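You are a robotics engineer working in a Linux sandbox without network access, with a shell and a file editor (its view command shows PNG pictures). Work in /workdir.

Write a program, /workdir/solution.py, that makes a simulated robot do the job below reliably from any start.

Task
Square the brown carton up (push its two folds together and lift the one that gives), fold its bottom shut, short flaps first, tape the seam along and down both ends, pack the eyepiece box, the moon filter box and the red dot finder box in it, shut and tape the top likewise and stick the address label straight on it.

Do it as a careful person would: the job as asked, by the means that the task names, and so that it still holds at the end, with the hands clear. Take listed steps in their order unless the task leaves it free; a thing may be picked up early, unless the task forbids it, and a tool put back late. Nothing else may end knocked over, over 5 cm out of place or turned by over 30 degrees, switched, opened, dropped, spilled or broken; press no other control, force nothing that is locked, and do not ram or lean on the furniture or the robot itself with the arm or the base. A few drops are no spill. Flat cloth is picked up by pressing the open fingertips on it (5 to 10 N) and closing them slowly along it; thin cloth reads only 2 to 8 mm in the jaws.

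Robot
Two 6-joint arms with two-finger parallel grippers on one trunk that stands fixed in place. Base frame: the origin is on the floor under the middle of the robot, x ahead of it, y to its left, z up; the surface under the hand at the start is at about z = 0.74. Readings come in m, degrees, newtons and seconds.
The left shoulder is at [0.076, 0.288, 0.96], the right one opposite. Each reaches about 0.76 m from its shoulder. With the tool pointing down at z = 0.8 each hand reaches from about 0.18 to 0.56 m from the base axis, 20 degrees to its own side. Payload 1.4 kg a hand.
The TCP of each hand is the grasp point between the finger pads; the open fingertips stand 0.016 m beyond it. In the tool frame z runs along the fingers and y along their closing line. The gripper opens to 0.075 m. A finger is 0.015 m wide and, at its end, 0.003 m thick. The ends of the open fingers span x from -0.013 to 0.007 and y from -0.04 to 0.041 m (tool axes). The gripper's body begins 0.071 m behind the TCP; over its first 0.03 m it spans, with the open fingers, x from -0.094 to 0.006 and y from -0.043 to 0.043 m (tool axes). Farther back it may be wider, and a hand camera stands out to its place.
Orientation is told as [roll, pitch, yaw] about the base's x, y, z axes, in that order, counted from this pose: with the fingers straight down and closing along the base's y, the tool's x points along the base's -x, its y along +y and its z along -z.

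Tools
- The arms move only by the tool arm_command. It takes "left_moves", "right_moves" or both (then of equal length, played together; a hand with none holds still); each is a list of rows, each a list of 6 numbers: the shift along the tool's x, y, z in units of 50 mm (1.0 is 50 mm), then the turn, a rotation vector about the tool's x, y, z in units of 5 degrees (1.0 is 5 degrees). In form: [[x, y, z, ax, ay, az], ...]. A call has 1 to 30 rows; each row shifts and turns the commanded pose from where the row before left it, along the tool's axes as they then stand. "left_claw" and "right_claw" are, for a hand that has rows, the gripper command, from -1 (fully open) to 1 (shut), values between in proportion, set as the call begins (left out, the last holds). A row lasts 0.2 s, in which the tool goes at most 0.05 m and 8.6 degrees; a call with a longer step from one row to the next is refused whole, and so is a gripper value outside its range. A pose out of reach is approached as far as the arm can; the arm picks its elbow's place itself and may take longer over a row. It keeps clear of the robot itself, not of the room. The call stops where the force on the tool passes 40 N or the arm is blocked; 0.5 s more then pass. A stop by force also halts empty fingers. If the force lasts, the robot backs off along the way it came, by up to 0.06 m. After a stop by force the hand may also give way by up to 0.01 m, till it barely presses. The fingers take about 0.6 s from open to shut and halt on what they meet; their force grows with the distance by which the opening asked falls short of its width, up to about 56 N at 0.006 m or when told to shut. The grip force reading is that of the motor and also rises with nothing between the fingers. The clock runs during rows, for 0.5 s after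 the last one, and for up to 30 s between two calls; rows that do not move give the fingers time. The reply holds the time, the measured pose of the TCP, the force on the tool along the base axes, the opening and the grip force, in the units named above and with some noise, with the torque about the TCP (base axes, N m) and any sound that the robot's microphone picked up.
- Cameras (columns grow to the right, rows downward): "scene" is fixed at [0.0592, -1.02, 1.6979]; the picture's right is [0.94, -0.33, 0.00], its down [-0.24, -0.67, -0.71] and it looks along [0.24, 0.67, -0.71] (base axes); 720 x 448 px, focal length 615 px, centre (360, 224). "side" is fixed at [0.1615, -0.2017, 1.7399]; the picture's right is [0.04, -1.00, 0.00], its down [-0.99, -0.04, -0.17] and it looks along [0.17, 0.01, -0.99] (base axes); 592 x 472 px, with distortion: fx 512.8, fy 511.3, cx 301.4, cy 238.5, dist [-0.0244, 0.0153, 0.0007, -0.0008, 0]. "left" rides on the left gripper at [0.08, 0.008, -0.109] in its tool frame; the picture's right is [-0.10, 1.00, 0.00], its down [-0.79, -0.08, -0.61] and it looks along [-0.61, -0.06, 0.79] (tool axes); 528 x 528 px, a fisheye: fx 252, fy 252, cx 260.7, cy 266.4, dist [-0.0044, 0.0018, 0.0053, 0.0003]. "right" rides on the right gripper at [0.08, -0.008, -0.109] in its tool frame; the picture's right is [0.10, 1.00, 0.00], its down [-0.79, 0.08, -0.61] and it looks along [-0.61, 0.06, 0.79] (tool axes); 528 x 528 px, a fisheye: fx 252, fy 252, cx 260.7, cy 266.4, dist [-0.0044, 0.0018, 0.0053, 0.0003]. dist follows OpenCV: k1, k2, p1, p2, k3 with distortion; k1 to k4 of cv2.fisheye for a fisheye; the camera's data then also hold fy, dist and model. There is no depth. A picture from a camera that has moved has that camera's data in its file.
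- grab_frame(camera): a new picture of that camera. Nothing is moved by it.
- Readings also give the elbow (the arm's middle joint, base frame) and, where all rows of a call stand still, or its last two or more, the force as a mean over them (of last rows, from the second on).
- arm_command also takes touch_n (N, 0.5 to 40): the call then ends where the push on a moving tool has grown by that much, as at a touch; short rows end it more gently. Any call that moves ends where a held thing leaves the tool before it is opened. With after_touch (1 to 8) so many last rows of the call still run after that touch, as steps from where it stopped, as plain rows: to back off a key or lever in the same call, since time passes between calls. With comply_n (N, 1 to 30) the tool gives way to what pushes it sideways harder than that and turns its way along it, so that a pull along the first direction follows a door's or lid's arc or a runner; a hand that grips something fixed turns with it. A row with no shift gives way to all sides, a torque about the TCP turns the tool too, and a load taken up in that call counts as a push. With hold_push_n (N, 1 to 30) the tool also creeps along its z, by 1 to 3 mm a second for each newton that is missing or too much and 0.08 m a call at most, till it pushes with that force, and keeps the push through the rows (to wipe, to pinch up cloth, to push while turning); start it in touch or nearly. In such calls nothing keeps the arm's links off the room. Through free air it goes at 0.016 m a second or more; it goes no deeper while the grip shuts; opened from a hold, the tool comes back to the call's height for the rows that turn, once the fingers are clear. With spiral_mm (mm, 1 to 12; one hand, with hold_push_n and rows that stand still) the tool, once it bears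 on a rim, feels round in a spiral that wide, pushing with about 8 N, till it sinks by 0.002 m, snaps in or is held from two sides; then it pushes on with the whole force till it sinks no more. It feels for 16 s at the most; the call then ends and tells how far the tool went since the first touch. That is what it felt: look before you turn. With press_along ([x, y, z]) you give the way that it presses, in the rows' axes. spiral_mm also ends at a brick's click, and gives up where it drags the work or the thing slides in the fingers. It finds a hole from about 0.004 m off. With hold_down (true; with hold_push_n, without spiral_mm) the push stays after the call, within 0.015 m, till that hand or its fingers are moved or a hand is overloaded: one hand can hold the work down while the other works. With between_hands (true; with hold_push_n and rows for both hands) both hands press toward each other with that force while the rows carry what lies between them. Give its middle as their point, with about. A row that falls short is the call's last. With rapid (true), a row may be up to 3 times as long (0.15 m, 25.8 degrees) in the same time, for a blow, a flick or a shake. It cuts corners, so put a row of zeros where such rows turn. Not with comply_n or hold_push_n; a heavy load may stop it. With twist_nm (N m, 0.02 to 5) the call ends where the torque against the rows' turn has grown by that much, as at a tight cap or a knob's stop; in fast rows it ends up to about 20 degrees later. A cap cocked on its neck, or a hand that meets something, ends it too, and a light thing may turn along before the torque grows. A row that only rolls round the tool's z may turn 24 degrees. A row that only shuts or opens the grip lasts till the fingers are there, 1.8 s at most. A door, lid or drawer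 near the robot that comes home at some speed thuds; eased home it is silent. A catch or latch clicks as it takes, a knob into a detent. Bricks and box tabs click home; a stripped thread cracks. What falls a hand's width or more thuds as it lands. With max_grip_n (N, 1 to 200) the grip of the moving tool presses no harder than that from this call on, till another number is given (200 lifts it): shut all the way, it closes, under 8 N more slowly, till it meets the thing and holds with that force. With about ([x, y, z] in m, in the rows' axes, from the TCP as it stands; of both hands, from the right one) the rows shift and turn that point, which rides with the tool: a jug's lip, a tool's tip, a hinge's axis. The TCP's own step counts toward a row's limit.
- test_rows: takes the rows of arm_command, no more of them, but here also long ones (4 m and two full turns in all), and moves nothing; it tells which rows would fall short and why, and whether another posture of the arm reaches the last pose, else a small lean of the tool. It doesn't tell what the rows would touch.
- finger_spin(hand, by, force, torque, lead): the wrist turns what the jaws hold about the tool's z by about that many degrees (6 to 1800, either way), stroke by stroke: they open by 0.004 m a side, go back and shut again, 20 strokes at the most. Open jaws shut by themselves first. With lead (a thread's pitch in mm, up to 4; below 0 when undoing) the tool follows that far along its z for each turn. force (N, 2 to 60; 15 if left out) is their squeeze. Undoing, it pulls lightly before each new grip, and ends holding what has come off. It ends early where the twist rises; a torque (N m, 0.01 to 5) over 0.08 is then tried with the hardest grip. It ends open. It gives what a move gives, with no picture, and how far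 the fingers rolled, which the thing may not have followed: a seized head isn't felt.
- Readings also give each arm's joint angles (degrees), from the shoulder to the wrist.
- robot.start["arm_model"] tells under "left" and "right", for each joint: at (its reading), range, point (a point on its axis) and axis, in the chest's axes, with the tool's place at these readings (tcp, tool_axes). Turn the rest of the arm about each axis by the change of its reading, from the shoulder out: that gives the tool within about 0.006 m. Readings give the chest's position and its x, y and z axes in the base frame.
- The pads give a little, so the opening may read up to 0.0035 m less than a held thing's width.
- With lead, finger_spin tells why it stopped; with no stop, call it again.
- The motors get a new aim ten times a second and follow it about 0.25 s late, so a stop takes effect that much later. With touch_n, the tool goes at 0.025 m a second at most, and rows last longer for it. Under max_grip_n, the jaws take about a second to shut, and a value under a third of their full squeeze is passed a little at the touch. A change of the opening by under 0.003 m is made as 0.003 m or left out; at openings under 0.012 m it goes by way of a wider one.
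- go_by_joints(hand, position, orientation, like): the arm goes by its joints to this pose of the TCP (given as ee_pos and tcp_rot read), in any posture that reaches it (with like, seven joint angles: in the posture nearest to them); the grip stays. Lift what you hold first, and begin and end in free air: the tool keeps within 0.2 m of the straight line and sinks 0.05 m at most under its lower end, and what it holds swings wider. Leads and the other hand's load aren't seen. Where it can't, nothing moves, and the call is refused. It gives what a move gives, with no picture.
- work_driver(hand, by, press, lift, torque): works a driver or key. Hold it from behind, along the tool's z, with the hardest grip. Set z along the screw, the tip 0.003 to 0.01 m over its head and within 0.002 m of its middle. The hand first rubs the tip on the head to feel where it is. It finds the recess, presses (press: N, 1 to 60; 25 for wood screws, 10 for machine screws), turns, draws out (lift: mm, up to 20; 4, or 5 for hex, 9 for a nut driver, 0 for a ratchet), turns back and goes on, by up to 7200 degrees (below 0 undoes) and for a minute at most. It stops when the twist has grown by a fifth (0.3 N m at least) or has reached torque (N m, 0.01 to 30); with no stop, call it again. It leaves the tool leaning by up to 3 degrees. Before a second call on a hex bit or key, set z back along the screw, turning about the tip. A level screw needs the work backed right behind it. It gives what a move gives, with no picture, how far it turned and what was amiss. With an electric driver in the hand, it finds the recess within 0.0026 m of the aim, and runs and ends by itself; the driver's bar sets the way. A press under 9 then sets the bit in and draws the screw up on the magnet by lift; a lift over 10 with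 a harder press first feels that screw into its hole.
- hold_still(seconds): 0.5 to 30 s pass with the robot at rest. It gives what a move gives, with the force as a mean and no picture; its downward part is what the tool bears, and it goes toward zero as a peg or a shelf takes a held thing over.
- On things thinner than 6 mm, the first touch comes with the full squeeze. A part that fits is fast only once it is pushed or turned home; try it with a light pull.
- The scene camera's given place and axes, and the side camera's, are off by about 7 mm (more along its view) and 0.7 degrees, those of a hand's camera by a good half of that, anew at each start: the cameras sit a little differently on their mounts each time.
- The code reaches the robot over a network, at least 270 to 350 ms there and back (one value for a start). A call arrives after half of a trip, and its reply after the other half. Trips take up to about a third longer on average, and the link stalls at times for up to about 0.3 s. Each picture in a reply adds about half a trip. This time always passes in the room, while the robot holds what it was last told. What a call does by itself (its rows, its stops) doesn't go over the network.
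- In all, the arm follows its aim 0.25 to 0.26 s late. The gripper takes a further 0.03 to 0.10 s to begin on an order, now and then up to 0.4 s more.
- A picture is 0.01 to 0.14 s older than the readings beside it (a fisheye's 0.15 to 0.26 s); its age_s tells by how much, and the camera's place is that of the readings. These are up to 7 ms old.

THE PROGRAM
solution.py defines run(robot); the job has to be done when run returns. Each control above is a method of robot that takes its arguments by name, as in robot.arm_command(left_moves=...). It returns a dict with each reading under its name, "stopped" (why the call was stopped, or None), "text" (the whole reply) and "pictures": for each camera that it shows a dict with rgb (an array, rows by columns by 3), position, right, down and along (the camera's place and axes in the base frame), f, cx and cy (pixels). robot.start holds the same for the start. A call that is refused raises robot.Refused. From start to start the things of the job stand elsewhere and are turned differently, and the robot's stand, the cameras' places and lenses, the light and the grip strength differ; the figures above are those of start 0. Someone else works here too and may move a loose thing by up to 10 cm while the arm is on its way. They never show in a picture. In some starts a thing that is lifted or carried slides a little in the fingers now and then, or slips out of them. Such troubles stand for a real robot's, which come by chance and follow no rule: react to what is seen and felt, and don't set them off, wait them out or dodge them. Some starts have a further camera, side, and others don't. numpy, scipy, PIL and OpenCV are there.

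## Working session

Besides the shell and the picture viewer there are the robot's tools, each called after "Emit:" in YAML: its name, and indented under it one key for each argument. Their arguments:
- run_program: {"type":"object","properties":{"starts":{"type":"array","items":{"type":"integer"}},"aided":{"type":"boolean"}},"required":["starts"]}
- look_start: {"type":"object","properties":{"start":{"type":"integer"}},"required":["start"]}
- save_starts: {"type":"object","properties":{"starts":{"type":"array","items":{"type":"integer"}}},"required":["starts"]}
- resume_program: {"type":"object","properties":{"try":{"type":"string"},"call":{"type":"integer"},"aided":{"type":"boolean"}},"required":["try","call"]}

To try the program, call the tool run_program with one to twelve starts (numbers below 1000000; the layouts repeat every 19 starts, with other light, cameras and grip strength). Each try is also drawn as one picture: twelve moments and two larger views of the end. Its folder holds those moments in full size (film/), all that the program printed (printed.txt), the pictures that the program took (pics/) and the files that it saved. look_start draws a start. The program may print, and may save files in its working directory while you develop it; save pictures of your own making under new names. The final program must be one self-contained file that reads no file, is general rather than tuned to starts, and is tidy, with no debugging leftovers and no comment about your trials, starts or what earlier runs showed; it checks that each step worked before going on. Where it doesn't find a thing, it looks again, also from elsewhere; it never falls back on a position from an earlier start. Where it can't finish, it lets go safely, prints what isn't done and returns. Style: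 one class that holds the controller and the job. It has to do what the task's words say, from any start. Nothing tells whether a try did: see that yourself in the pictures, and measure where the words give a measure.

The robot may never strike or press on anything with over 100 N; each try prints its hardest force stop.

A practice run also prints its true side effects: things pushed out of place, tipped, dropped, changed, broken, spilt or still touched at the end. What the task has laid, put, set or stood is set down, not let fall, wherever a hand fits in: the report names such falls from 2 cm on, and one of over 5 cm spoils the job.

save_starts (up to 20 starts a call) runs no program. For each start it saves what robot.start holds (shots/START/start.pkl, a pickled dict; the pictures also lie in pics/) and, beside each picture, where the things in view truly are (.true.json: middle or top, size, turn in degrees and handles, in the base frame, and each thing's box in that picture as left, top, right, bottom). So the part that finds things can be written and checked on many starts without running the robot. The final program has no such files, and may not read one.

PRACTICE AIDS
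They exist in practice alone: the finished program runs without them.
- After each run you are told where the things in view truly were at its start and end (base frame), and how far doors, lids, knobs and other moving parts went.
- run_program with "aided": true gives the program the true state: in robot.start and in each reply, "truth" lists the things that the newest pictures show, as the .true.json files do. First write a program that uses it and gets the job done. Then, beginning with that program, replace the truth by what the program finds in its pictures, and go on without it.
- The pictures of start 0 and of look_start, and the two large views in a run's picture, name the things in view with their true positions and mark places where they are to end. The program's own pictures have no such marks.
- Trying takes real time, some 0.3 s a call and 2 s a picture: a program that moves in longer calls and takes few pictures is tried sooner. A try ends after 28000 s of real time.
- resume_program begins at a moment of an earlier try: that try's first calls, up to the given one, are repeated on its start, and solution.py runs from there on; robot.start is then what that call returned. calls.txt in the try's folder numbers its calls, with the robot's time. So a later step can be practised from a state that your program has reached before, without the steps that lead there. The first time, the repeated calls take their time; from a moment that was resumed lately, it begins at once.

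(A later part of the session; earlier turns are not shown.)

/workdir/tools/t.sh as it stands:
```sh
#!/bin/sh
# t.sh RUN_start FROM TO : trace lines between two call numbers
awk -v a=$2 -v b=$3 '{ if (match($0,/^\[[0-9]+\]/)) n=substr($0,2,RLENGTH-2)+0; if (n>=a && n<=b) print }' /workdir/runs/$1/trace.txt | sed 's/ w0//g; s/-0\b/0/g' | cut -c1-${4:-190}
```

```bash
cd /workdir; cat src/e_strokes.py
```

```text
# ---------------------------------------------------------------- what the hands do to the carton

CORNER, FLAPS = 6, 7
FAR, LEFT_END, NEAR, RIGHT_END = range(4)
ENDS = LEFT_END, RIGHT_END
GROUND, OVERLAP = TABLE + PLY, 0.032
FOLDED = 39  # A long flap that rests at this angle can be pressed shut from above.
STANDING, RESTING = TABLE + HINGE[0] + FLAP, TABLE + LID


def lying(carton, corner):
    """The carton on its long wall, with that wall where it is and the next one at this angle."""
    def rise(angle):
        return WIDTH / 2 * (heading(carton.yaw) * cos(angle) + Z * sin(angle))

    return carton.changed([0, 1, 2, CORNER], [*(carton.centre + rise(corner) - rise(carton.state[CORNER])), corner])


def folds(carton):
    """The middles of the fold that stays on the table and of the opposite one, which rises."""
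    diagonal = carton.axes @ (LENGTH / 2 * X + WIDTH / 2 * heading(carton.state[CORNER]))
    return carton.centre - diagonal, carton.centre + diagonal


def flaps_at(carton, flaps, angle):
    return carton.changed([FLAPS + flap for flap in flaps], angle)


def leaning(about, angles, axes):
    """Each of the orientations, turned by each of the angles."""
    return (turn(about, np.array(angles, float))[:, None] @ axes).reshape(-1, 3, 3)


BOTH_WAYS = leaning(Z, (0, 180), TOOL_DOWN)


def dragging(hands, carton, target):
    """Two fingertips press on the flat carton and draw it to the target."""
    reaches = []
    for name, along in ((LEFT, -0.1), (RIGHT, 0.11)):
        start, end = (each.centre + along * heading(each.yaw) + 0.005 * Z for each in (carton, target))
        steps = [Step(start + 0.03 * Z, -Z), Step(start, -Z), Step(start, -Z, -6 * Z),
                 Step(end, -Z, -6 * Z + 2 * unit(end - start)), Step(end, -Z), Step(end + 0.03 * Z, -Z)]
        reaches.append(Reach(hands[name].set(0), steps, ANY, ((1 + ANY[:, 2, 2]) / 0.15) ** 2))
    return reaches


def squaring(hands, carton, slant=-7):
    """One fingertip on the table pushes the low fold; the other, at a slant, pushes the opposite fold towards it and lifts it."""
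    along, across, start = heading(carton.yaw), heading(carton.yaw + 90), carton.state[CORNER]
    steps, slanted = {}, turn(across, (slant - 6) * (start < 15))
    for name, fold, way in zip(HANDS, folds(carton) - vec(PLY, 0.008)[:, None] * Z, (along, -along)):
        steps[name] = [Step(fold - 0.013 * way + 0.025 * Z, -Z), Step(fold - 0.013 * way, -Z, -2.5 * Z)]
    steps[LEFT] += [steps[LEFT][1], steps[LEFT][1]._replace(force=3 * along - 2.5 * Z)]
    steps[RIGHT] += [Step(fold + shift * along + 0.001 * Z, -Z) for shift in (0.013, -0.013 - OVERLAP)]
    for corner, push, shift, lean in ((2, 12, 0, 0), (5, 14, 0, 0), (6.5, 22, 0, 0), (7, 27, 0, 0), (12, 25, 0, 0), (22, 18, 0, 0),
                                      (32, 13, 0, 0), (45, 10, 0, 0), (60, 6, 0, 0), (72, 4, 0, 0), (83, 3, 0, 2),
                                      (83, 3, 0.001, 4), (86, 3, 0.07, 15), (100, 3, 0.1, 24), (114, 3, 0.1, 26)):
        low, high = folds(lying(carton, max(corner, start))) + shift * along
        push = min(push, 500 / start) * unit(high - low)
        steps[LEFT].append(Step(low + 0.014 * Z, along, push * (X + Y), turn(across, -lean)) if shift else
                           Step(low, along, push - 2 * Z, turn(across, -lean)))
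        steps[RIGHT].append(Step(high - 0.008 * Z, -along, 0.4 * Z - push))
    steps[RIGHT][:9] = [step._replace(twist=slanted) for step in steps[RIGHT][:9]]
    pitches, reaches = np.arange(-16, 17, 4), []
    for name, lean in ((LEFT, -30), (RIGHT, 6)):
        offered = leaning(along, pitches, turn(across, lean) @ turn(Z, carton.yaw + 90) @ BOTH_WAYS)
        reaches.append(Reach(hands[name].set(0), steps[name], offered, np.repeat(pitches / 8, 2) ** 2, berth=0.008))
    return reaches


def overbending(hands, carton):
    """The fingers' slanted back takes the upper fold far past square; the other hand keeps the carton from sliding."""
    along, across, low, start = heading(carton.yaw), heading(carton.yaw + 90), folds(carton)[0], carton.state[CORNER]
    stop, presser = [], []
    for corner, gap, force, lean, back, lift in (
            (start, 0.025, 0, 20, 0.02, 0.025), (start, 0.003, 0, 20, 0.01, 0), (start, 0, 1.5, 20, 0, 0),
            (max(start + 9, 80), 0, 3, 10, 0, 0), (95, 0, 4, 0, 0, 0), (110, 0, 5, -18, 0, 0), (110, 0, 5, -24, 0.02, 0.012),
            (112, 0, 5, -26, 0.14, 0.12), (125, 0, 6, -26, 0.15, 0.13), (138, 0, 6, -26, 0.15, 0.13),
            (115, 0, 1, -24, 0.15, 0.13), (90, 0.005, 0, -20, 0.15, 0.13), (80, 0.03, 0, -20, 0.15, 0.13)):
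        bent, twist = lying(carton, corner), turn(across, lean)
        way = twist @ unit(-0.9 * along - Z)
        stop.append(Step(low - back * along + lift * Z, along, (force / 2 * along - 2 * Z) * (back == 0), work=bent.boxes))
        presser.append(Step(folds(bent)[1] - (PLY + gap) * way, None, force * way, twist))
    square_on, angles = turn(Z, carton.yaw) @ BOTH_WAYS[1], range(-24, 25, 6)
    offered = leaning(along, angles, leaning(Z, angles, square_on))
    return [Reach(hands[LEFT].set(0), stop, ANY, berth=0.004),
            Reach(hands[RIGHT].set(0), presser, offered, (apart(offered, square_on) / 12) ** 2, vec(-0.035, 0, -0.004))]


def between(start, end, share):
    return start.changed(slice(6), start.state[:6] + share * (end.state[:6] - start.state[:6]))


def raising(start, end, bend):
    """The poses in which the carton is taken from lying to standing, at first with its upper flap bent out a little."""
    poses = []
    for share in np.linspace(0, 1, 7)[1:]:
        carton = between(start, end, share)
        roll = carton.state[5]
        poses.append(carton.changed(2, TABLE + (end.centre[2] - TABLE) * cos(roll) + (start.centre[2] - TABLE) * sin(roll) + 0.008))
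    return [flaps_at(start, [NEAR], -bend), *poses, end]


def laying(start, end):
    """The poses in which the carton, tilted onto one of its open flaps, is drawn along and then rolled over that flap."""
    def on_foot(share, roll, lift=0.0):
        pose = between(start, end, share).changed(5, roll)
        return pose.changed(slice(3), (1 - share) * feet[0] + share * feet[1] - pose.axes @ foot + lift * Z)

    foot = vec(0, -WIDTH / 2 - PLY, STANDING - TABLE)
    feet = [(carton.centre + carton.axes @ foot) * (X + Y) + TABLE * Z for carton in (start, end)]
    return [on_foot(*pose) for pose in ((0, 180), (0.15, 170), (0.55, 164), (1, 160), (1, 150, -0.002), (1, 138, -0.003),
                                        (1, 126, -0.003), (1, 113), (1, 100), (1, 90))]


def pinching(hand, cartons, flap, aside):
    """A hand takes a long flap by its free edge, holds it while the carton passes through these poses, and leaves."""
    def step(carton, out):
        centre, _, axes = carton.boxes[4 + flap]
        return Step(centre + axes @ vec(aside, 0, out), twist=axes * vec(1, -1, 1), work=carton.boxes)

    steps = [step(cartons[0], 0.065), *(step(carton, 0.018) for carton in cartons), step(cartons[-1], 0.065)]
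    reach = Reach(hand.set(0.045), steps, leaning(Y, range(-77, 78, 7), BOTH_WAYS))
    wrist = np.degrees(reach.joints(steps[1], reach.offered)[0][:, 4])
    reach.dislike += np.nan_to_num(np.maximum(abs(wrist - 90) - 45, 0) / 10) ** 2
    return reach


def waiting(hand, work=()):
    """A hand that keeps out of the way on its own side."""
    return Reach(hand, [Step(vec(0.33, 0.33 * SIDE[hand.name] - 0.07, 1.03), work=work)], ANY, 1 + ANY[:, 2, 2], berth=0.03)


def squeezing(hands, cartons, pivot, follow):
    """Two fingertips take the carton by its short walls, between which it is free to swing, and carry it along."""
    reaches = []
    for name in HANDS:
        side, steps, dislike = np.sign(cartons[0].axes[1, 0]) * SIDE[name], [], 0
        for carton, gap, push in [(cartons[0], 0.025, 0), (cartons[0], 0, 0), *((each, 0, 6.5) for each in cartons), (cartons[-1], 0.025, 0)]:
            centre, _, axes = carton.boxes[LEFT_END if side > 0 else RIGHT_END]
            inward, twist = axes[:, 1], turn(Z, follow * wrapped(carton.yaw - cartons[0].yaw))
            face = centre + axes @ vec(side * pivot[1], -PLY / 2, pivot[2])
            steps.append(Step(face - gap * inward, inward, push * (0.1 * Z - side * carton.axes[:, 0]), twist,
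                              [Box(face + 0.1 * inward, vec(0.17 if pivot.any() else 0.09, 0.1, 0.17), axes)]))
            slant = np.abs(inward @ twist @ ANY)  # Only a corner of the fingertip lets the carton swing.
            dislike = np.maximum(dislike, (np.maximum(vec(0.25, 0.4, 0.6) - slant, 0) ** 2).sum(1) / (0.08 if pivot.any() else 0.2) ** 2)
        reaches.append(Reach(hands[name].set(0), steps, ANY, dislike))
    return reaches


class Fold(Reach):
    """A fingertip that folds an upper flap from where it stands to a goal. Open jaws push with a pad, which does not slip."""

    def __init__(self, hand, carton, flap, goal, radius, aside=0.0):
        self.carton, self.flap, self.goal, self.radius, self.aside = carton, flap, goal, radius, aside
        self.start, self.out = carton.state[FLAPS + flap], -carton.boxes[flap].axes[:, 1]
        self.effort = 0.0 if flap in ENDS else 3.0  # The steps are planned for a stiff crease.
        steps = [self.step(self.start, 0.014, 0.028), self.step(self.start, 0.012)]
        steps += [self.step(angle) for angle in np.linspace(self.start + 15, goal, 5)]
        dislike = 0
        if hand.width:
            askew, lean = np.abs(cross(self.out, Z) @ ANY)[:, 1], -(self.out @ ANY)[:, 2]
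            dislike = (askew / 0.25) ** 2 + ((lean - 0.35) / 0.12) ** 2 + (np.maximum(ANY_LEAN - 50, 0) / 8) ** 2
        super().__init__(hand, steps, ANY, dislike, berth=0.008)

    def step(self, angle, gap=0.0, beyond=0.0):
        boxes = flaps_at(self.carton, [self.flap], angle).boxes
        centre, _, axes = boxes[4 + self.flap]
        point = centre + axes @ vec(self.aside, PLY / 2 + gap, self.radius + beyond - FLAP / 2)
        force = np.interp(angle, (0, 15, 45, 80), (0.5, 6.5, 6, 3.5)) if self.start < 20 else 2.5
        force = -(force + self.effort) * (gap == 0) * (axes[:, 1] + np.interp(angle, (15, 50), (0.3, 0)) * Z)
        return Step(point, -axes[:, 1], force, turn(axes[:, 0], np.interp(angle, (100, 150), (0, -16))), boxes)

    def working_point(self, step, axes):
        outward = axes[..., 1] * np.sign(axes[..., 1] @ self.out)[..., None]
        return fingertip(axes, step.way) + outward * (self.hand.width / 2 + 0.002 * (self.hand.width > 0))

    def angle(self, point):
        """The flap's angle when the fingertip is at the point."""
        centre, _, axes = flaps_at(self.carton, [self.flap], 0).boxes[4 + self.flap]
        _, out, up = (point - centre) @ axes + vec(0, PLY / 2, FLAP / 2)
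        return np.degrees(np.arctan2(-out, up) + PLY / self.radius)


class Brace(Reach):
    """A fingertip across the carton from a fold, which takes that fold's push."""

    def __init__(self, hand, fold):
        opposite, self.fold = (fold.flap + 2) % 4, fold
        centre, _, axes = fold.carton.boxes[opposite]
        self.point = centre + axes @ vec(fold.aside, -PLY / 2, 0.07 if fold.carton.state[FLAPS + opposite] < 10 else 0.038)
        super().__init__(hand, [self.step(0, 0.016, 0.028), self.step(0, 0.012), self.step(20)], ANY,
                         (np.maximum(ANY_LEAN - 62, 0) / 8) ** 2, berth=0.008)

    def step(self, angle, gap=0.0, beyond=0.0):
        way, pushing = self.fold.out, self.fold.step(angle, gap)
        return Step(self.point - gap * way + beyond * Z, way, -way * dot(pushing.force, way), work=pushing.work)


def folding(hands, carton, pusher, flap):
    """One hand folds a flap and the other braces the carton, so that their pushes cancel but for a twist towards square."""
    aside = np.clip(0.0008 * (90 - carton.state[CORNER]), -0.007, 0.007) * (flap in ENDS)
    fold = Fold(hands[pusher].set(0.03), carton, flap, 98 if flap in ENDS else 90, 0.06, aside)
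    return [fold, Brace(hands[OTHER[pusher]].set(0), fold)]


def overfolding(hands, carton):
    """The two hands take both short flaps so far in that they spring back to level."""
    return [Fold(hands[name].set(0), carton, flap, 152, 0.053) for name, flap in zip(HANDS, ENDS)]


# ---------------------------------------------------------------- what the hands do with the tape gun and the goods

GUN_WEIGHT, HANDLE, GUN_OPENING, ROLLER_RADIUS = 4.5, 0.022, 0.056, 0.012
HOVER, PINCH = 0.012, vec(0, 0.016 - LABEL[1] / 2, 0)
TAPING_GRIP = vec(-0.05, -0.018, -0.005), turn(Y, -10) @ BOTH_WAYS[1]
TURNING_GRIP = vec(-0.085, -0.018, -0.005), BOTH_WAYS[0]
# Along, across, above the table, and how far a box may dip. The short flaps swing in past the stack and over the flat box.
STOWAGE = {"eyepiece box": (0.005, 0.023, 0.012, [0]), "moon filter box": (-0.051, 0.041, 0.023, [0, 6, 12, 18]),
           "red dot finder box": (0, 0.015, 0.051, [0])}
STOWING_GRIPS = (0, 0.024), (8, 0.022), (13, 0.017), (17, 0.013)
END, TOP = LENGTH / 2 + PLY + ROLLER_RADIUS, LID + ROLLER_RADIUS


def in_tool(thing, tcp, axes):
    return thing.posed((thing.centre - tcp) @ axes, axes.T @ thing.axes)


def taking(hand, things, grip):
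    """Down to the grip (a place and an orientation in the thing's frame) on the thing in each of these poses."""
    steps = [Step(thing.centre + thing.axes @ grip[0] + up * Z, twist=thing.axes, work=thing.boxes) for thing in things for up in (0.06, 0)]
    return Reach(hand, steps, grip[1][None], berth=0.008)


def placing(hand, things):
    """The held thing through these poses."""
    return Reach(hand, [Step(thing.centre, twist=thing.axes) for thing in things], hand.held.axes.T[None], at=hand.held.centre, berth=0.008)


def raised(thing, height):
    return thing.changed(2, thing.centre[2] + height)


def lifted(step, height, share=0.0):
    """The step this much higher, with a share of its force."""
    return step._replace(point=step.point + height * Z, force=share * step.force)


def roller_step(carton, along, up, tilt, push=0.0, press=0.0):
    """The gun's roller along the seam from the middle and above the top; the gun leans forward by the tilt."""
    seam, level = heading(carton.yaw), turn(Z, carton.yaw)
    return Step(carton.centre + along * seam + (TOP + up) * Z, None, push * seam - press * Z,
                level @ turn(Y, tilt) @ np.column_stack([-Z, -X, Y]))


def taping(hands, carton):
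    """The gun's way up the first end and on, with the other hand on both flaps; then the rest, with it beside the seam."""
    def rolling(*steps):
        return Reach(gun, [roller_step(carton, *step) for step in steps], held.axes.T[None], at=held.centre + held.axes @ ROLLER)

    def holding(along, across, press, push=0, way=-Z):
        return Step(carton.centre + level @ vec(along, across, LID), way, level @ vec(push, 0, -press), work=shut)

    level, shut = turn(Z, carton.yaw), flaps_at(carton, range(4), 90).boxes
    held = hands[RIGHT].held or in_tool(Thing(gun_parts, ZERO), *TAPING_GRIP)
    gun = hands[RIGHT].set(HANDLE, held, GUN_WEIGHT)
    gun.tool = np.vstack([gun.tool, [*(held.centre + held.axes @ BUTT), 0.036]])  # The robot keeps wide of its other arm.
    astride, wide, close = holding(0.055, 0, 14, way=None), holding(0.08, -0.057, 9), holding(0.08, -0.03, 14, 2.5)
    return ([rolling((-END - 0.025, 0.015, -10), (-END - 0.025, -0.07, -10), (-END, -0.07, -10, 7), (-END, -0.047, -10, 7, -2),
                     (-END, -0.024, -10, 7, -2), (-END, -0.018, -10, 1.5), (0.022 - END, 0.001, -10, 0.5),
                     (0.027 - END, 0, -10, 1, 6), (-0.05, 0, -4, 0.7, 7)),
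             Reach(hands[LEFT].set(0.072), [lifted(astride, 0.075), lifted(astride, 0.007, 0.5), astride],
                   leaning(level[:, 1], range(-60, 61, 6), level @ BOTH_WAYS), at=vec(-0.003, 0, TIP + 0.003))],
            [rolling((-0.05, 0, -4, 1, 7), (0, 0, 15, 1, 7), (0.04, 0, 30, 1, 7), (0.075, 0, 42, 1, 7),
                     (END - ROLLER_RADIUS - 0.005, 0, 42, 0, 6), (END, -0.026, 49), (END, -0.026, 49, -6.5, 1), (END, -0.076, 49, -6.5, 2),
                     (END, -0.07, 32, -4), (END, -0.065, 22, -4), (END + 0.025, -0.055, 36)),
             Reach(hands[LEFT].set(0), [lifted(holding(0.08, -0.1, 0), 0.075)] * 3 + [lifted(wide, 0.02), wide, lifted(close, 0.02), close], ANY)])


def box_grip(box, lean, inset):
    """A grip on the upper sides of a box, this far from the end that is on the side of the hand's camera."""
    size = box.state[6:]
    return vec(0, size[1] / 2 - min(inset, size[1] / 4), size[2] / 2 + 0.004 + 0.0002 * max(lean, 0)), turn(X, lean) @ np.column_stack([Y, X, -Z])


def stowing(hand, carton, along, across, bottom, dips):
    """Ways to lower the held box across the carton, with the camera outside on the far side, each after what it costs."""
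    size, end, side = hand.held.state[6:], np.sign(hand.held.axes[0, 1]), np.sign(carton.axes[:, 1] @ (carton.centre - vec(0.06, 0.3, 0)))
    for tilt, dip in itertools.product((0, -4, 4, -9, 9, -15, 15, -21, 21), dips):
        z = TABLE + bottom + size[2] / 2 * cos(tilt) + size[0] / 2 * abs(sin(tilt))
        poses = [hand.held.changed(slice(6), (*(carton.centre + carton.axes @ vec(along, side * across * share, 0))[:2], height,
                                              carton.yaw + 90 - 90 * side * end, tilt + more * np.sign(tilt), end * dip))
                 for share, height, more in ((0.3, 0.975, 15), (1, 0.87, 6), (1, z + HOVER, 0))]
        yield (tilt / 10) ** 2 + (dip / 18) ** 2, placing(hand, poses)


def label_grip(azimuth, flip):
    """An orientation, in the label's axes, of jaws that close on its faces."""
    return turn(Z, azimuth) @ turn(Y, flip) @ np.column_stack([-X, Z, Y])


def by_free_end(hand, label, grip, places, pitches, work=()):
    """Fingers at places (back, up) from the label's free end, which they bend up by one of the pitches."""
    steps = [Step(label.centre + label.axes @ (PINCH - back * grip[:, 2] + up * Z), twist=label.axes, work=work) for back, up in places]
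    return Reach(hand, steps, leaning(X, -pitches, grip), ((pitches - pitches[0]) / 25) ** 2, TIP * Z, 0.008)


def peeling(hand, feeder, grip):
    return by_free_end(hand.set(0.036), feeder, grip, ((0.04, 0), (0, 0), (0.002, 0.022), (0.025, 0.1)), np.arange(10, 46, 5), feeder.boxes[1:])


def labelling(hand, label, grip):
    """Fingers that lay the label down, its far end first, and draw back from it."""
    return by_free_end(hand.set(0), label, grip, ((-0.005, 0.11), (-0.005, 0.05), (-0.002, 0.028), (0, 0.016), (0.035, 0.018), (0.06, 0.06)),
                       np.arange(20, 46, 5))


def pressing(hand, label, places, force):
    """Open fingertips that press on the label at each of the places along it."""
    steps = []
    for along in places:
        point = label.centre + along * label.axes[:, 1]
        steps += [Step(point + 0.018 * Z), Step(point, force=-force * Z), Step(point + 0.018 * Z)]
    offered = leaning(label.axes[:, 0], range(-48, 49, 6), turn(Z, label.yaw + 90) @ BOTH_WAYS)
    return Reach(hand.set(0.04), steps, offered, ((1 + offered[:, 2, 2]) / 0.2) ** 2, vec(-0.003, 0, TIP))
```

```bash
cd /workdir; tools/s.sh 077_start128 0 50 200; cat tools/s.sh; for r in 127 129; do echo; tools/s.sh 077_start$r 260 600 170; done
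```

```text
 survey eye 3,-1 y-0 gun -1,3 y0 fee 2,-1 y-0 car 2,2 sign 544,-140
== 16 0 t=15 
 16 drag l0.6/t18a90c59 r0.4/t18a-60c-91
 track 23 sc63 at 335,-173,746 y-91 err 2,1,-0 y-0.5 W2/2 fl 0,0,0,0 {}
 23 push_f l3.8/t30a82c179 r6.8/t17a-161c179
 track 35 sc58 at 325,-219,808 y-93 err 0,0,-1 y-0.6 W59/60 fl 0,0,0,0 {}
 35 overbe l0.2/t54a90c180 r2.6/t0a-180c-105
 track 45 sc55 at 330,-178,818 y-92 err 2,2,-0 y0.1 W85/88 fl 0,0,0,0 {}
== 45 1 t=94 
 45 stand_ l25.5/t28a-0c-0 r0.6/t27a130c-108
 > left hand out of reach, approached as far as the arm can:row 21 (row 21:the arm would meet the robots body; short by 0.004 m and 1.0 degrees)
 > left hand out of reach, approached as far as the arm can:row 1 (row 1:the arm would meet the robots body; short by 0.014 m and 3.0 degrees)
 > left hand out of reach, approached as far as the arm can:row 1 (row 1:the arm would meet the robots body; short by 0.015 m and 3.0 degrees)
 let go at 49
 > left hand out of reach, approached as far as the arm can:row 1 (row 1:the arm would meet the robots body; short by 0.017 m and 0.0 degrees)
#!/bin/sh
# s.sh RUN_start [FROM TO] : only the summary lines of a trace
awk -v a=${2:-0} -v b=${3:-9999} '{ if (match($0,/^\[[0-9]+\]/)) n=substr($0,2,RLENGTH-2)+0; else if (n>=a && n<=b) print }' /workdir/runs/$1/trace.txt | grep -v "heard: rip" | sed -E "s/'//g; s/: /:/g; s/ guess.*//; s/\{.*(lB|fB|bB|rB|lT|fT|bT|rT).*\}/&/; s/cpu.*//; s/  +/ /g" | cut -c1-${4:-130}

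 track 265 sc62,19 at 384,-95,793 y125 err 0,-2,1 y-0.5 W92/88 fl 1,1,1,1 {lB:90, fB:90, bB:90, rB:90}
== 265 7 t=578 
 find 268 eyep sc70 at 453,248,771 y31 err 1,-3,0 y-0.5
 268 park r0.4/t36a-168c66
 269 take l0.5/t13a-90c90
 stayed True 273 eyep sc77 at 453,248,771 y31 err 1,-3,0 y-0.5 aim 0,2 y0
 277 lower_ l0.5/t13a-90c90
 stayed True 283 cart sc55 at 384,-95,793 y125 aim 2,6 y0
 track 291 sc56 at 384,-94,793 y125 err 0,-1,1 y-0.4 W92/88 fl 1,0,3,1 {lB:90, fB:90, bB:90, rB:90}
 stowed 291 eye sc53 seen 7,-29 true 9,-25 z26 y1 t0
== 291 8 t=617 
 find 294 moon sc66 at 393,212,762 y32 err 0,-1,0 y-0.2
 294 park r0.1/t27a-170c63
 295 take l1.4/t13a-90c90
 stayed True 299 moon sc70 at 393,212,762 y32 err 0,-1,0 y-0.2 aim -0,0 y-0
 303 lower_ l1.0/t13a-89c90
 > stopped in row 6 (left hand):the held thing left the tool; the commanded pose is now the measured one
 stowed 304 moo sc70 seen 7,-29 true 148,-160 z25 y12 t90
 let go at 304
 track 311 sc61 at 384,-95,793 y125 err -0,-1,1 y-0.4 W92/88 fl 1,-0,1,1 {lB:90, fB:90, bB:90, rB:90}
 find 318 moon sc31 at 425,121,771 y52 err -5,2,6 y-85.3
 318 park r1.0/t36a113c-176
 319 take l5.9/t0a-180c90
 stayed True 323 moon sc31 at 425,121,771 y52 err -5,2,6 y-85.3 aim 5,-1 y-18
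 327 lower_ l5.3/t0a137c90
 stayed True 333 cart sc44 at 384,-95,793 y125 aim 1,4 y-1
 track 341 sc56 at 387,-93,793 y125 err 3,1,1 y0.1 W91/88 fl 2,-0,2,-1 {lB:90, fB:90, bB:90, rB:90}
 stowed 341 moo sc30 seen -50,-49 true -48,-50 z32 y-1 t90
== 341 9 t=694 
 find 344 red sc57 at 335,176,769 y32 err 1,-0,0 y0.3
 344 park r0.1/t27a130c-177
 345 take l0.5/t0a-180c90
 stayed True 349 red sc71 at 335,176,769 y32 err 1,-0,0 y0.3 aim 1,-1 y0
 353 lower_ l0.7/t0a-67c90
 stayed True 358 cart sc46 at 387,-93,793 y125 aim -0,5 y2
 track 366 sc55 at 385,-92,793 y125 err 1,2,1 y0.0 W93/88 fl 1,-0,3,-3 {lB:90, fB:90, bB:90, rB:90}
 stowed 366 red sc60 seen 6,-20 true 12,-17 z68 y2 t0
== 366 10 t=731 
 366 bend l1.0/t36a82c24 r0.5/t36a-106c-170
 track 381 sc60 at 386,-90,793 y124 err 3,2,1 y0.2 W92/88 fl 3,56,0,-0 {lB:90, fB:90, bB:90, lT:57, rB:90}
 381 bend r1.3/t27a-110c-153 l0.1/t27a110c29
 track 396 sc57 at 387,-81,793 y125 err 3,3,1 y0.5 W92/88 fl 5,56,-0,54 {lB:90, fB:90, bB:90, lT:56, rB:90, rT:52}
 396 bend l0.6/t36a113c103 r0.9/t36a-90c-108
 track 417 sc61 at 389,-89,793 y125 err -0,0,1 y-0.5 W92/88 fl 3,94,-1,72 {lB:90, fB:90, bB:90, lT:98, rB:90, rT:74}
 417 bend l0.1/t27a110c121 r6.4/t36a-90c-141
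 track 439 sc64 at 403,-96,793 y122 err 2,2,1 y-0.0 W92/88 fl 2,99,-1,73 {lB:90, fB:90, bB:90, lT:105, rB:90, rT:74}
 let go at 439
 track 444 sc66 at 402,-96,793 y122 err 1,2,1 y-0.3 W92/88 fl 2,99,-1,72 {lB:90, fB:90, bB:90, lT:105, rB:90, rT:74}
 444 bend l18.4/t54a101c45 r0.1/t9a-90c-60
 track 460 sc62 at 402,-98,793 y122 err 1,0,1 y-0.4 W91/88 fl 3,84,0,72 {lB:90, fB:90, bB:90, lT:105, rB:90, rT:74}
 460 bend l1.3/t36a160c166 r6.0/t45a-77c-95
 track 482 sc63 at 412,-110,793 y123 err 1,1,1 y-0.4 W92/88 fl 3,96,-1,74 {lB:90, fB:90, bB:90, lT:105, rB:90, rT:74}
 let go at 482
 track 487 sc65 at 411,-110,793 y122 err -0,1,1 y-0.8 W92/88 fl 2,98,0,73 {lB:90, fB:90, bB:90, lT:105, rB:90, rT:74}
 487 bend l2.3/t36a98c88 r7.8/t45a-103c-126
 track 509 sc67 at 418,-122,793 y121 err 1,0,1 y0.2 W92/88 fl 2,96,-0,74 {lB:90, fB:90, bB:90, lT:105, rB:90, rT:74}
 509 bend l1.6/t36a98c88 r8.0/t45a-103c-126
 track 530 sc65 at 423,-134,793 y121 err 0,1,1 y-0.1 W92/88 fl 1,95,1,74 {lB:90, fB:90, bB:90, lT:105, rB:90, rT:74}
 let go at 530
 track 535 sc66 at 422,-135,793 y121 err -0,-0,1 y-0.1 W92/88 fl 1,97,1,74 {lB:90, fB:90, bB:90, lT:105, rB:90, rT:74}
 swing to 400,-120,793 y129
 535 swing l1.1/t54a90c-161 r1.6/t54a-101c175
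 track 551 sc62 at 401,-122,793 y130 err -1,0,0 y-0.6 W92/88 fl 1,102,1,73 {lB:90, fB:90, bB:90, lT:105, rB:90, rT:74}
 551 bend l19.0/t54a158c-150 r0.3/t9a-90c-60
 > left hand out of reach, approached as far as the arm can:row 1 (row 1:the arm would meet the robots body; short by 0.006 m and 1.0 degrees)
 > left hand out of reach, approached as far as the arm can:row 1 (row 1:the arm would meet the robots body; short by 0.005 m and 3.0 degrees)
 track 564 sc at 401,-122,793 y130 err -1,-0,1 y-0.6 W92/88 fl 1,79,1,79 {lB:90, fB:90, bB:90, lT:128, rB:90, rT:123}
 let go at 564
 > left hand out of reach, approached as far as the arm can:row 1 (row 1:the arm would meet the robots body; short by 0.02 m and 0.0 degrees)
 > left hand out of reach, approached as far as the arm can:row 1 (row 1:the arm would meet the robots body; short by 0.019 m and 0.0 degrees)
 track 566 sc at 401,-122,793 y130 err -1,-0,1 y-0.6 W92/88 fl 1,79,1,79 {lB:90, fB:90, bB:90, lT:128, rB:90, rT:112}
 let go at 566
 > left hand out of reach, approached as far as the arm can:row 1 (row 1:the arm would meet the robots body; short by 0.02 m and 0.0 degrees)
 > left hand out of reach, approached as far as the arm can:row 1 (row 1:the arm would meet the robots body; short by 0.019 m and 0.0 degrees)
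 track 568 sc at 401,-122,793 y130 err -1,-0,1 y-0.6 W92/88 fl 1,79,1,79 {lB:90, fB:90, bB:90, lT:128, rB:90, rT:75}
 let go at 568
 > left hand out of reach, approached as far as the arm can:row 1 (row 1:the arm would meet the robots body; short by 0.019 m and 0.0 degrees)
 > left hand out of reach, approached as far as the arm can:row 1 (row 1:the arm would meet the robots body; short by 0.019 m and 0.0 degrees)
 track 570 sc at 401,-122,793 y130 err -1,-0,-0 y-0.6 W92/88 fl 1,79,1,79 {lB:90, fB:90, bB:90, lT:128, rB:90, rT:74}
 let go at 570
 > left hand out of reach, approached as far as the arm can:row 1 (row 1:the arm would meet the robots body; short by 0.02 m and 0.0 degrees)
 > left hand out of reach, approached as far as the arm can:row 1 (row 1:the arm would meet the robots body; short by 0.02 m and 0.0 degrees)
UNFINISHED 11 fold the short top flaps

 track 272 sc31,18,40,26,25,16,35,52 at 516,-188,866 y82 err -7,-1,0 y0.2 W88/88 fl 89,90,89,90 {bT:7, lB:92, fB:90, bB:90, rB:90}
 let go at 272
 track 277 sc51 at 517,-188,866 y82 err -6,-1,0 y0.2 W89/88 fl 89,90,88,90 {bT:7, lB:92, fB:90, bB:90, rB:90}
 swing to 380,-195,866 y125
 277 swing l1.3/t63a105c22 r0.5/t45a-129c159
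 track 291 sc53 at 386,-192,866 y123 err -6,-2,0 y-1.0 W89/88 fl 89,90,89,90 {bT:7, lB:92, fB:90, bB:90, rB:90}
 let go at 291
 track 296 sc51 at 387,-192,866 y123 err -5,-2,0 y-1.1 W89/88 fl 87,90,88,90 {bT:7, lB:92, fB:90, bB:90, rB:90}
 swing to 475,-200,818 y-90
 296 swing l1.5/t54a135c179 r1.4/t54a-101c-164
 track 315 sc56,17 at 478,-198,818 y-90 err -6,-0,-0 y0.6 W90/88 fl 0,0,0,0 {bT:7, lB:91, fB:90, bB:90, rB:90}
== 315 6 t=662 
 315 stand_ l3.5/t42a-0c-0 r0.2/t18a150c-120
 track 331 sc53,28 at 345,-191,793 y105 err -4,-1,0 y-0.4 W90/88 fl 2,-0,2,0 {bT:7, lB:90, fB:90, bB:90, rB:90}
== 331 7 t=707 
 find 334 eyep sc72 at 274,-13,771 y76 err -5,-4,0 y-1.0
 334 park r0.2/t18a120c-106
 335 take l0.6/t15a90c90
 stayed True 340 eyep sc77 at 274,-13,771 y76 err -5,-4,0 y-1.0 aim -0,-2 y-0
 345 put linf/t15a90c90
 find 355 eyep sc77 at 318,222,762 y46 err -5,-1,0 y-1.1
 355 park r0.0/t18a120c-106
 356 take l1.8/t17a-90c90
 stayed True 360 eyep sc78 at 318,222,762 y46 err -5,-1,0 y-1.1 aim -1,0 y0
 364 lower_ l1.7/t17a-90c90
 stayed True 370 cart sc55 at 345,-191,793 y105 aim 0,-1 y0
 track 380 sc57 at 344,-191,793 y105 err -5,-2,0 y-0.5 W92/88 fl 0,-1,5,0 {bT:6, lB:90, fB:90, bB:90, rB:90}
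 stowed 380 eye sc75 seen 4,-24 true 7,-28 z26 y1 t1
== 380 8 t=782 
 find 383 moon sc65 at 290,55,762 y77 err -5,-4,0 y0.3
 383 park r0.0/t18a120c-106
 384 take l6.9/t13a-90c90
 stayed True 388 moon sc68 at 290,55,762 y77 err -5,-4,0 y0.3 aim -2,-0 y-0
 392 lower_ l2.9/t13a-90c90
 stayed True 396 cart sc55 at 344,-191,793 y105 aim 0,0 y-0
 track 404 sc61 at 344,-190,793 y104 err -5,-1,0 y-0.5 W92/88 fl 0,-2,4,-1 {bT:4, lB:90, fB:90, bB:90, rB:90}
 stowed 404 moo sc61 seen -56,-40 true -56,-44 z20 y-1 t0
== 404 9 t=823 
 find 407 red sc69 at 305,125,769 y-103 err -5,-2,0 y-0.2
 407 park r0.0/t18a120c-106
 408 take l2.1/t17a-90c90
 stayed True 413 red sc75 at 305,125,769 y-103 err -5,-2,0 y-0.2 aim -1,0 y-0
 417 lower_ l2.3/t17a91c-90
 stayed True 423 cart sc59 at 344,-190,793 y104 aim 0,-0 y-0
 track 433 sc59 at 344,-190,793 y104 err -5,-1,0 y-0.6 W92/88 fl 0,-2,4,-1 {bT:4, lB:90, fB:90, bB:90, rB:90}
 stowed 433 red sc74 seen 2,-15 true 4,-18 z68 y0 t0
== 433 10 t=868 
 swing to 380,-150,793 y125
 433 swing l1.8/t54a90c46 r1.0/t45a-103c176
 track 448 sc61 at 385,-157,793 y125 err -5,-2,0 y-1.0 W93/88 fl 0,0,5,-1 {bT:4, lB:90, fB:90, bB:90, rB:90}
 448 bend l0.5/t36a82c24 r0.5/t45a-103c-144
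 track 462 sc58 at 391,-154,793 y125 err -3,1,0 y-0.7 W92/88 fl 3,1,2,-1 {bT:4, lB:90, fB:90, bB:90, rB:90}
 let go at 462
 track 467 sc61 at 390,-154,793 y125 err -4,0,0 y-0.7 W92/88 fl 1,1,3,-0 {bT:4, lB:90, fB:90, bB:90, rB:90}
 467 bend l3.6/t27a-170c-132 r1.0/t27a-110c178
 track 481 sc59 at 396,-151,793 y127 err -3,5,0 y-0.4 W92/88 fl 3,1,1,-1 {bT:4, lB:90, fB:90, bB:90, rB:90}
 let go at 481
 track 486 sc59 at 395,-152,793 y126 err -4,4,0 y-0.5 W92/88 fl 4,3,1,-2 {bT:4, lB:90, fB:90, bB:90, rB:90}
 486 bend l5.4/t36a67c41 r1.6/t63a-100c160
 track 500 sc54 at 389,-158,793 y130 err -5,2,0 y0.2 W92/88 fl 3,2,2,-1 {bT:4, lB:90, fB:90, bB:90, rB:90}
 let go at 500
 track 505 sc56 at 389,-159,793 y130 err -5,1,0 y-0.1 W92/88 fl 2,2,3,-1 {bT:4, lB:90, fB:90, bB:90, rB:90}
 505 bend l6.9/t27a90c57 r0.3/t18a-90c121
 track 521 sc54 at 390,-161,793 y129 err -7,1,0 y-2.0 W92/88 fl 2,-2,4,-0 {bT:5, lB:90, fB:90, bB:90, rB:90}
 let go at 521
 track 526 sc53 at 390,-163,793 y130 err -7,-1,0 y-0.8 W92/88 fl 2,-1,4,0 {bT:5, lB:90, fB:90, bB:90, rB:90}
 526 bend l7.7/t27a-170c-148 r0.6/t63a-100c102
 track 540 sc27,60 at 369,-124,793 y110 err -5,-1,0 y-0.7 W92/88 fl 1,-3,6,2 {bT:5, lB:90, fB:90, bB:90, rB:90}
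 let go at 540
 track 545 sc59 at 369,-125,793 y110 err -5,-2,0 y-0.7 W92/88 fl 2,-3,7,1 {bT:5, lB:90, fB:90, bB:90, rB:90}
 swing to 380,-150,793 y125
 545 swing l1.0/t54a90c-171 r1.5/t45a-90c51
 track 561 sc60 at 382,-152,793 y127 err -6,-1,0 y-0.2 W91/88 fl 3,-2,6,2 {bT:5, lB:90, fB:90, bB:90, rB:90}
 561 bend l9.8/t36a176c-129 r1.0/t18a-90c74
 track 577 sc60 at 384,-151,793 y127 err -7,-0,0 y-0.7 W92/88 fl 3,2,7,0 {bT:5, lB:90, fB:90, bB:90, rB:90}
 let go at 577
 track 582 sc59 at 384,-152,793 y127 err -7,-1,0 y-0.7 W92/88 fl 1,1,7,0 {bT:5, lB:90, fB:90, bB:90, rB:90}
 582 bend l11.7/t45a64c20 r1.7/t63a-121c164
 track 597 sc55 at 390,-151,793 y127 err -3,-1,0 y-2.1 W94/88 fl 0,-1,5,1 {bT:5, lB:90, fB:90, bB:90, rB:90}
 let go at 597
UNFINISHED 11 fold the short top flaps
```

```bash
cd /workdir; tools/t.sh 077_start129 448 482 200; tools/t.sh 077_start129 100 101 1 >/dev/null; tools/s.sh 077_start129 0 272 170 | cut -c1-140
```

```text
[449] 916 travel |l 319,-59,949 e0,0,0 F-3,1,0 w30 |r 455,-271,901 e3,0,4 F-3,1,0 
[450] 918 close_ |l 320,-60,921 e1,-1,5 F-1,0,2 w30 |r 455,-268,874 e4,-2,6 F0,-1,0 
[451] 919 bend |l 332,-75,921 e-15,16,-10 F-4,6,1 w30 |r 439,-256,869 e16,-15,-8 F2,-5,0 rT=2 lT=2
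[451]   est 9 eff 0.0 bias 0,0,1
[452] 921 bend |l 340,-85,920 e-21,24,-2 F-7,9,7 w30 |r 450,-260,872 e27,-27,-5 F2,-5,-2 C=460,-114,792,-53,90 eyepi=416,-138,766,-53,0 moon =468,-180,760,-54,0 red d=411,-148,808,-53,0
[452]   est 7 eff 0.1 bias 1,2,1
[453] 922 bend |l 340,-84,919 e-20,21,-9 F-3,4,5 w30 |r 449,-259,873 e41,-35,-9 F6,-9,-1 
[453]   est 6 eff 1.6 bias 1,-3,1
[454] 923 bend |l 339,-83,919 e-21,23,-13 F-4,5,6 w30 |r 447,-258,873 e50,-43,-11 F8,-10,0 C=458,-114,792,-54,90 eyepi=414,-138,766,-53,0
[454]   est 5 eff 3.3 bias 1,-8,2
[455] 924 bend |l 337,-79,919 e-23,27,-18 F-6,6,7 w30 |r 443,-254,873 e57,-48,-14 F5,-11,-2 C=457,-111,792,-54,90 eyepi=412,-134,766,-54,0 moon =464,-177,760,-55,0 red d=407,-144,808,-54,0
[455]   est 5 eff 5.0 bias 2,-12,3
[456] 926 bend |l 336,-77,919 e-22,27,-19 F-4,7,6 w30 |r 445,-251,873 e57,-47,-14 F8,-11,-1 C=456,-107,792,-54,90 eyepi=412,-131,766,-53,0 moon =465,-173,760,-55,0 red d=407,-140,808,-53,0
[456]   est 4 eff 5.0 bias 4,-15,4
[458] 929 bend |l 317,-56,938 e3,-3,-4 F1,-1,0 w30 |r 460,-276,893 e1,1,1 F-2,0,-1 moon =463,-174,760,-55,0
[459] 932 travel |l 307,-69,998 e1,1,-11 F0,1,-2 w30 |r 342,-210,1024 e5,2,0 F1,0,1 
  track 462 sc58 at 391,-154,793 y125 err -3,1,0 y0.7 W92/88 fl 3,1,2,-1 {'bT': 4, 'lB': 90, 'fB': 90, 'bB': 90, 'rB': 90} guess 6,3,0 y0
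  let go at 462
[463] 936 let_go |l 305,-57,1046 e0,-2,-9 F-1,0,-1 w30 |r 341,-218,1076 e1,0,-1 F0,0,-1 
[464] 938 travel |l 321,-71,1006 e1,-1,7 F0,0,0 w30 |r 349,-207,1025 e3,1,0 F1,1,1 
  track 467 sc61 at 390,-154,793 y125 err -4,0,0 y0.7 W92/88 fl 1,1,3,0 {'bT': 4, 'lB': 90, 'fB': 90, 'bB': 90, 'rB': 90} guess -1,-1,0 y0
  467 bend l3.6/t27a-170c-132 r1.0/t27a-110c178
[468] 948 travel |l 329,-62,948 e-2,-2,1 F-1,2,-1 w30 |r 469,-266,904 e4,0,5 F0,0,0 
[469] 950 close_ |l 328,-63,919 e-2,-3,5 F-1,2,0 w30 |r 466,-263,878 e4,-3,7 F-1,0,1 
[470] 952 bend |l 340,-78,919 e-19,22,-7 F-5,6,0 w30 |r 451,-251,873 e20,-16,-6 F4,-4,0 
[470]   est 9 eff 0.0 bias 0,-1,1
[471] 954 bend |l 344,-82,918 e-29,38,0 F-8,10,6 w31 |r 454,-251,874 e24,-24,-5 F1,-4,-2 C=458,-109,792,-54,90 eyepi=414,-133,766,-53,0 moon =467,-175,760,-55,0 red d=410,-143,808,-54,0
[471]   est 7 eff 0.0 bias -1,1,1
[472] 955 bend |l 344,-82,916 e-30,41,-5 F-5,5,6 w31 |r 454,-250,874 e32,-31,-7 F3,-7,0 
[472]   est 6 eff 1.8 bias -1,0,2
[473] 956 bend |l 344,-82,917 e-33,47,-11 F-5,4,9 w31 |r 454,-249,874 e40,-38,-9 F4,-9,0 
[473]   est 5 eff 3.5 bias -1,-1,2
[474] 957 bend |l 344,-83,917 e-35,52,-15 F-6,6,8 w31 |r 454,-249,874 e46,-45,-12 F6,-10,0 
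[474]   est 4 eff 5.0 bias -1,-3,3
[475] 958 bend |l 342,-83,917 e-34,51,-17 F-7,9,7 w31 |r 455,-247,875 e46,-46,-15 F4,-10,-1 
[475]   est 3 eff 5.0 bias -1,-5,4
[477] 962 bend |l 325,-57,936 e3,-3,-5 F2,-2,1 w30 |r 470,-270,897 e1,1,2 F-3,1,0 
[478] 966 travel |l 409,-14,981 e0,0,3 F0,0,0 w30 |r 348,-209,1024 e6,-1,0 F1,0,1 
  track 481 sc59 at 396,-151,793 y127 err -3,5,0 y0.4 W92/88 fl 3,1,1,-1 {'bT': 4, 'lB': 90, 'fB': 90, 'bB': 90, 'rB': 90} guess 5,3,0 y1
  let go at 481
[482] 970 let_go |l 409,-2,1028 e2,-1,-12 F-1,0,-1 w30 |r 347,-217,1075 e1,0,-2 F-2,1,0 
 survey eye -6,-1 y1 gun -8,5 y-4 fee -5,-2 y-1 car -7,-0 sign 543,-202
== 16 0 t=16 
 find 19 gun sc47 at 350,-504,769 y7 err -8,-2,0 y-0.1
 19 park l0.2/t18a150c119
 20 take r1.1/t0a-180c180
 stayed True 24 gun sc57 at 350,-504,769 y7 err -8,-2,0 y-0.1 aim -0,-5 y-1
 28 put rinf/t0a25c180
UNFIN no look 38 face
 find 41 gun sc38 at 350,-593,769 y7 err -9,-4,-1 y0.2
 track 45 sc57 at 287,-247,746 y-91 err -8,-0,-0 y-1.0 W2/2 fl 0,0,0,0 {}
 45 drag l0.4/t18a120c89 r0.3/t9a-30c-105
 track 53 sc57 at 348,-256,746 y-97 err -6,1,-0 y0.1 W2/2 fl 0,0,0,0 {}
 53 push_f l6.4/t31a70c173 r3.4/t6a-97c173
 track 65 sc56 at 345,-301,807 y-97 err -7,1,-0 y-0.3 W58/58 fl 0,0,0,0 {}
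 65 overbe l0.5/t54a101c-167 r3.8/t0a-180c-115
 track 75 sc56 at 354,-265,818 y-97 err -5,0,-0 y0.1 W88/88 fl 0,0,0,0 {}
== 75 1 t=154 
 75 stand_ l3.0/t56a-0c-0 r0.3/t18a150c-91
 track 89 sc60,23 at 386,-192,866 y126 err -4,2,0 y-0.4 W88/88 fl 2,2,-3,-2 {}
== 89 2 t=211 
 89 bend l0.9/t36a67c24 r1.4/t54a-112c-165
 track 105 sc59 at 379,-187,866 y125 err -6,-1,0 y-0.1 W88/87 fl 0,60,1,0 {lB:59}
 105 bend r3.6/t27a-110c-138 l0.1/t18a60c44
 track 125 sc59 at 384,-171,866 y132 err -6,-1,0 y-0.3 W88/87 fl -3,59,1,50 {lB:58, rB:52}
 125 bend l0.2/t36a98c88 r3.4/t36a-90c-126
 track 144 sc55 at 385,-170,866 y131 err -5,-2,0 y-0.6 W88/87 fl -2,98,-0,98 {lB:100, rB:100}
== 144 3 t=305 
 144 bend l0.8/t54a101c164 r0.4/t36a-153c-60
 track 163 sc53 at 380,-175,866 y132 err -5,-2,0 y-1.0 W88/87 fl 54,99,1,97 {lB:93, bB:51, rB:90}
 163 bend r3.1/t45a167c110 l0.1/t45a116c174
 track 177 sc61 at 387,-171,866 y132 err -6,-1,0 y-0.9 W90/88 fl 54,95,48,97 {lB:93, fB:50, bB:51, rB:89}
== 177 4 t=363 
UNFIN no look 180 face
 find 183 gun sc55 at 351,-594,769 y7 err -8,-5,-1 y-0.5
 183 park l0.5/t18a180c-164
 184 take r8.2/t10a-180c-0
 stayed True 189 gun sc60 at 351,-594,769 y7 err -8,-5,-1 y-0.5 aim -1,-3 y-0
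 193 lay_ta r1.8/t10a-179c-0 l0.9/t30a132c132
 lineup 199 sc57,58 seen 1,-0,-3 turn -1,0,1 true 3,-1,1
 199 lay_ta l0.9/t30a132c132
 lineup 215 sc57,57 seen -4,-4,-5 turn -1,-1,-0 true -0,-4,-1
 215 lay_ta l0.9/t63a85c170
 edge 227 bias 10,-2,6
 > heard:snap
 236 put rinf/t10a-179c-0
 track 247 sc55 at 384,-175,866 y133 err -7,-4,0 y-0.5 W89/88 fl 89,90,80,90 {lB:93, fB:90, bB:90, rB:90}
 taped 68,69,67,65,62,65,67,52,52,47
== 247 5 t=501 
 swing to 475,-180,818 y-90
 247 swing l1.4/t54a101c61 r1.4/t63a-100c102
 track 272 sc31,18,40,26,25,16,35,52 at 516,-188,866 y82 err -7,-1,0 y0.2 W88/88 fl 89,90,89,90 {bT:7, lB:92, fB:90, bB:90, rB:90}
 let go at 272
```

```bash
cd /workdir; tools/t.sh 077_start129 89 100 200; tools/t.sh 077_start129 247 268 220; ls runs/077_start129/film runs/077_start129/my | tr '\n' ' ' | cut -c1-300; cat dev/replay.py
```

```text
[90] 221 travel |l 321,-99,1023 e-1,1,2 F-3,3,-2 w30 |r 462,-306,976 e1,-1,5 F2,-1,0 
[91] 222 close_ |l 322,-100,989 e0,0,-8 F2,-2,1 w30 |r 459,-302,946 e1,-3,3 F0,-1,0 
[92] 224 close_ |l 322,-100,992 e-1,0,-11 F-2,1,-1 w30 |r 459,-302,946 e0,-4,-2 F-2,1,0 
[93] 225 bend |l 339,-126,1003 e-12,12,2 F-3,5,0 w30 |r 447,-287,948 e13,-17,-9 F3,-5,-2 C=322,-231,867,-55,90 rB=4 lB=18 W=86
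[93]   est 21 eff 0.0 bias 0,1,6
[94] 227 bend |l 348,-141,994 e-10,7,9 F-2,3,2 w30 |r 451,-284,952 e11,-14,-4 F0,-2,0 C=325,-230,867,-54,90 lB=35
[94]   est 37 eff -1.0 bias 0,1,3
[95] 228 bend |l 354,-150,986 e-7,3,18 F-3,3,3 w30 |r 453,-287,951 e6,-5,-1 F-1,0,0 lB=45
[95]   est 46 eff -1.0 bias -1,0,0
[96] 230 bend |l 359,-157,977 e-1,-4,27 F0,2,4 w30 |r 454,-290,951 e1,0,1 F-1,1,-1 rB=2 lB=57 fB=-3
[96]   est 55 eff -1.0 bias -1,-3,-3
[97] 231 bend |l 362,-163,964 e3,-10,35 F0,1,4 w30 |r 455,-293,951 e-1,2,1 F-1,1,0 C=326,-233,866,-54,90 lB=68
[97]   est 65 eff 0.7 bias -2,-7,-4
[98] 232 bend |l 365,-166,946 e6,-17,29 F-2,2,2 w30 |r 456,-294,948 e3,2,0 F1,-1,0 lB=86
[98]   est 83 eff 0.1 bias -3,-10,-5
[99] 234 bend |l 362,-159,921 e5,-15,17 F3,-2,3 w30 |r 455,-296,946 e1,2,-4 F4,-1,0 C=321,-227,866,-55,90 lB=108
[99]   est 109 eff 0.3 bias -3,-12,-6
[248] 520 travel |l 268,-79,882 e3,-1,3 F0,0,1 |r 452,-313,888 e-1,1,2 F-2,2,0 
[249] 521 close_ |l 268,-78,882 e3,-1,3 F-1,0,0 |r 453,-313,888 e0,1,2 F-1,0,1 
[250] 522 close_ |l 266,-78,880 e1,1,-6 F2,-1,0 |r 449,-314,886 e4,2,0 F2,-1,0 
[251] 524 close_ |l 268,-81,887 e0,3,-10 F1,-1,1 |r 447,-314,888 e0,4,-3 F-2,0,-2 
[252] 527 swing |l 290,-102,896 e-24,17,-42 F-4,5,1 |r 428,-293,886 e15,-10,-2 F4,-6,-3 
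[253] 528 feel |l 290,-102,896 e-24,17,-42 F-5,5,1 |r 428,-293,886 e15,-10,-2 F5,-5,0 C=333,-223,867,-47,90
[254] 529 swing |l 297,-81,904 e-26,20,-48 F-5,4,-2 |r 419,-284,907 e14,-15,-2 F6,-7,-2 C=328,-206,885,-52,95
[255] 531 swing |l 293,-59,908 e-15,21,-40 F-2,5,-2 |r 357,-292,917 e14,-10,-1 F3,-6,-1 C=290,-187,894,-69,98
[256] 533 swing |l 303,-55,916 e-2,27,-31 F-2,9,0 |r 286,-302,921 e14,-11,-2 F1,-8,-1 C=250,-175,869,-88,90
[257] 535 swing |l 336,-60,926 e0,22,-24 F-2,6,0 |r 315,-302,926 e4,-8,-2 F-2,-6,1 C=280,-177,871,-89,90
[258] 536 swing |l 375,-62,929 e3,21,-20 F-2,6,0 |r 353,-300,926 e2,-8,-3 F-1,-5,0 C=318,-175,871,-90,90
[259] 538 swing |l 415,-64,928 e6,20,-12 F-3,6,0 |r 392,-301,919 e3,-11,-3 F-2,-4,-1 C=358,-175,868,-90,90
[260] 539 swing |l 455,-66,927 e9,20,1 F-4,7,2 |r 432,-302,914 e5,-14,5 F-2,-5,2 C=398,-177,866,-90,90 fT=0
[261] 541 swing |l 491,-69,924 e12,18,22 F-7,10,7 |r 469,-305,908 e7,-19,23 F-2,-7,4 C=433,-179,866,-91,92
[262] 542 swing |l 520,-73,922 e20,16,44 F-4,11,8 |r 488,-307,865 e5,-23,4 F-3,-7,1 C=452,-175,866,-97,92
[263] 544 swing |l 521,-70,920 e18,-17,73 F-2,4,12 |r 490,-310,859 e1,-4,5 F-2,-1,1 
[264] 546 swing |l 520,-40,908 e-1,-1,-16 F0,0,-2 |r 491,-340,860 e1,2,2 F0,2,1 C=447,-174,866,-98,90 bT=7
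[265] 550 travel |l 419,-60,1012 e2,-1,-5 F1,0,0 |r 450,-274,1038 e3,-1,-6 F0,-1,0 
runs/077_start129/film: 00_0s.png 01_79s.png 02_225s.png 03_430s.png 04_574s.png 05_712s.png 06_824s.png 07_869s.png 08_967s.png 09_1031s.png 10_1102s.png 11_1168s.png  runs/077_start129/my: 002_left.pkl 002_left.png 003_right.pkl 003_right.png 005_left.pkl 005_left.png 006_right.pkl 006_right.png 0
"""offline access to the views that a run saved"""
import sys,glob,re; sys.path.insert(0,'/workdir/dev')
from devjob import *
from lab import overlay,grid
def job(run,n=None):
    S=sorted(int(re.findall(r'state(\d+)',f)[0]) for f in glob.glob(f'/workdir/runs/{run}/state*.pkl')); k=max([x for x in S if n is None or x<=n] or S[:1])
    j=Dev.__new__(Dev); j.__dict__.update(pickle.load(open(f'/workdir/runs/{run}/state{k}.pkl','rb'))); j.fake=True; return j
def load(run,calls):
    vs=[];T={};things=None
    for c in calls:
        for f in glob.glob(f'/workdir/runs/{run}/my/{c:03d}_*.pkl'):
            p,q,rd,t,things=pickle.load(open(f,'rb')); p['rgb']=cv2.imread(f[:-3]+'png')[...,::-1].copy(); v=View(f[:-4].split('_')[-1],p,q); v.readings=rd; vs.append(v); T.update(t)
    return vs,T,things
def looks(run): return [int(os.path.basename(f)[:3]) for f in sorted(glob.glob(f'/workdir/runs/{run}/my/*_scene.pkl'))]
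```

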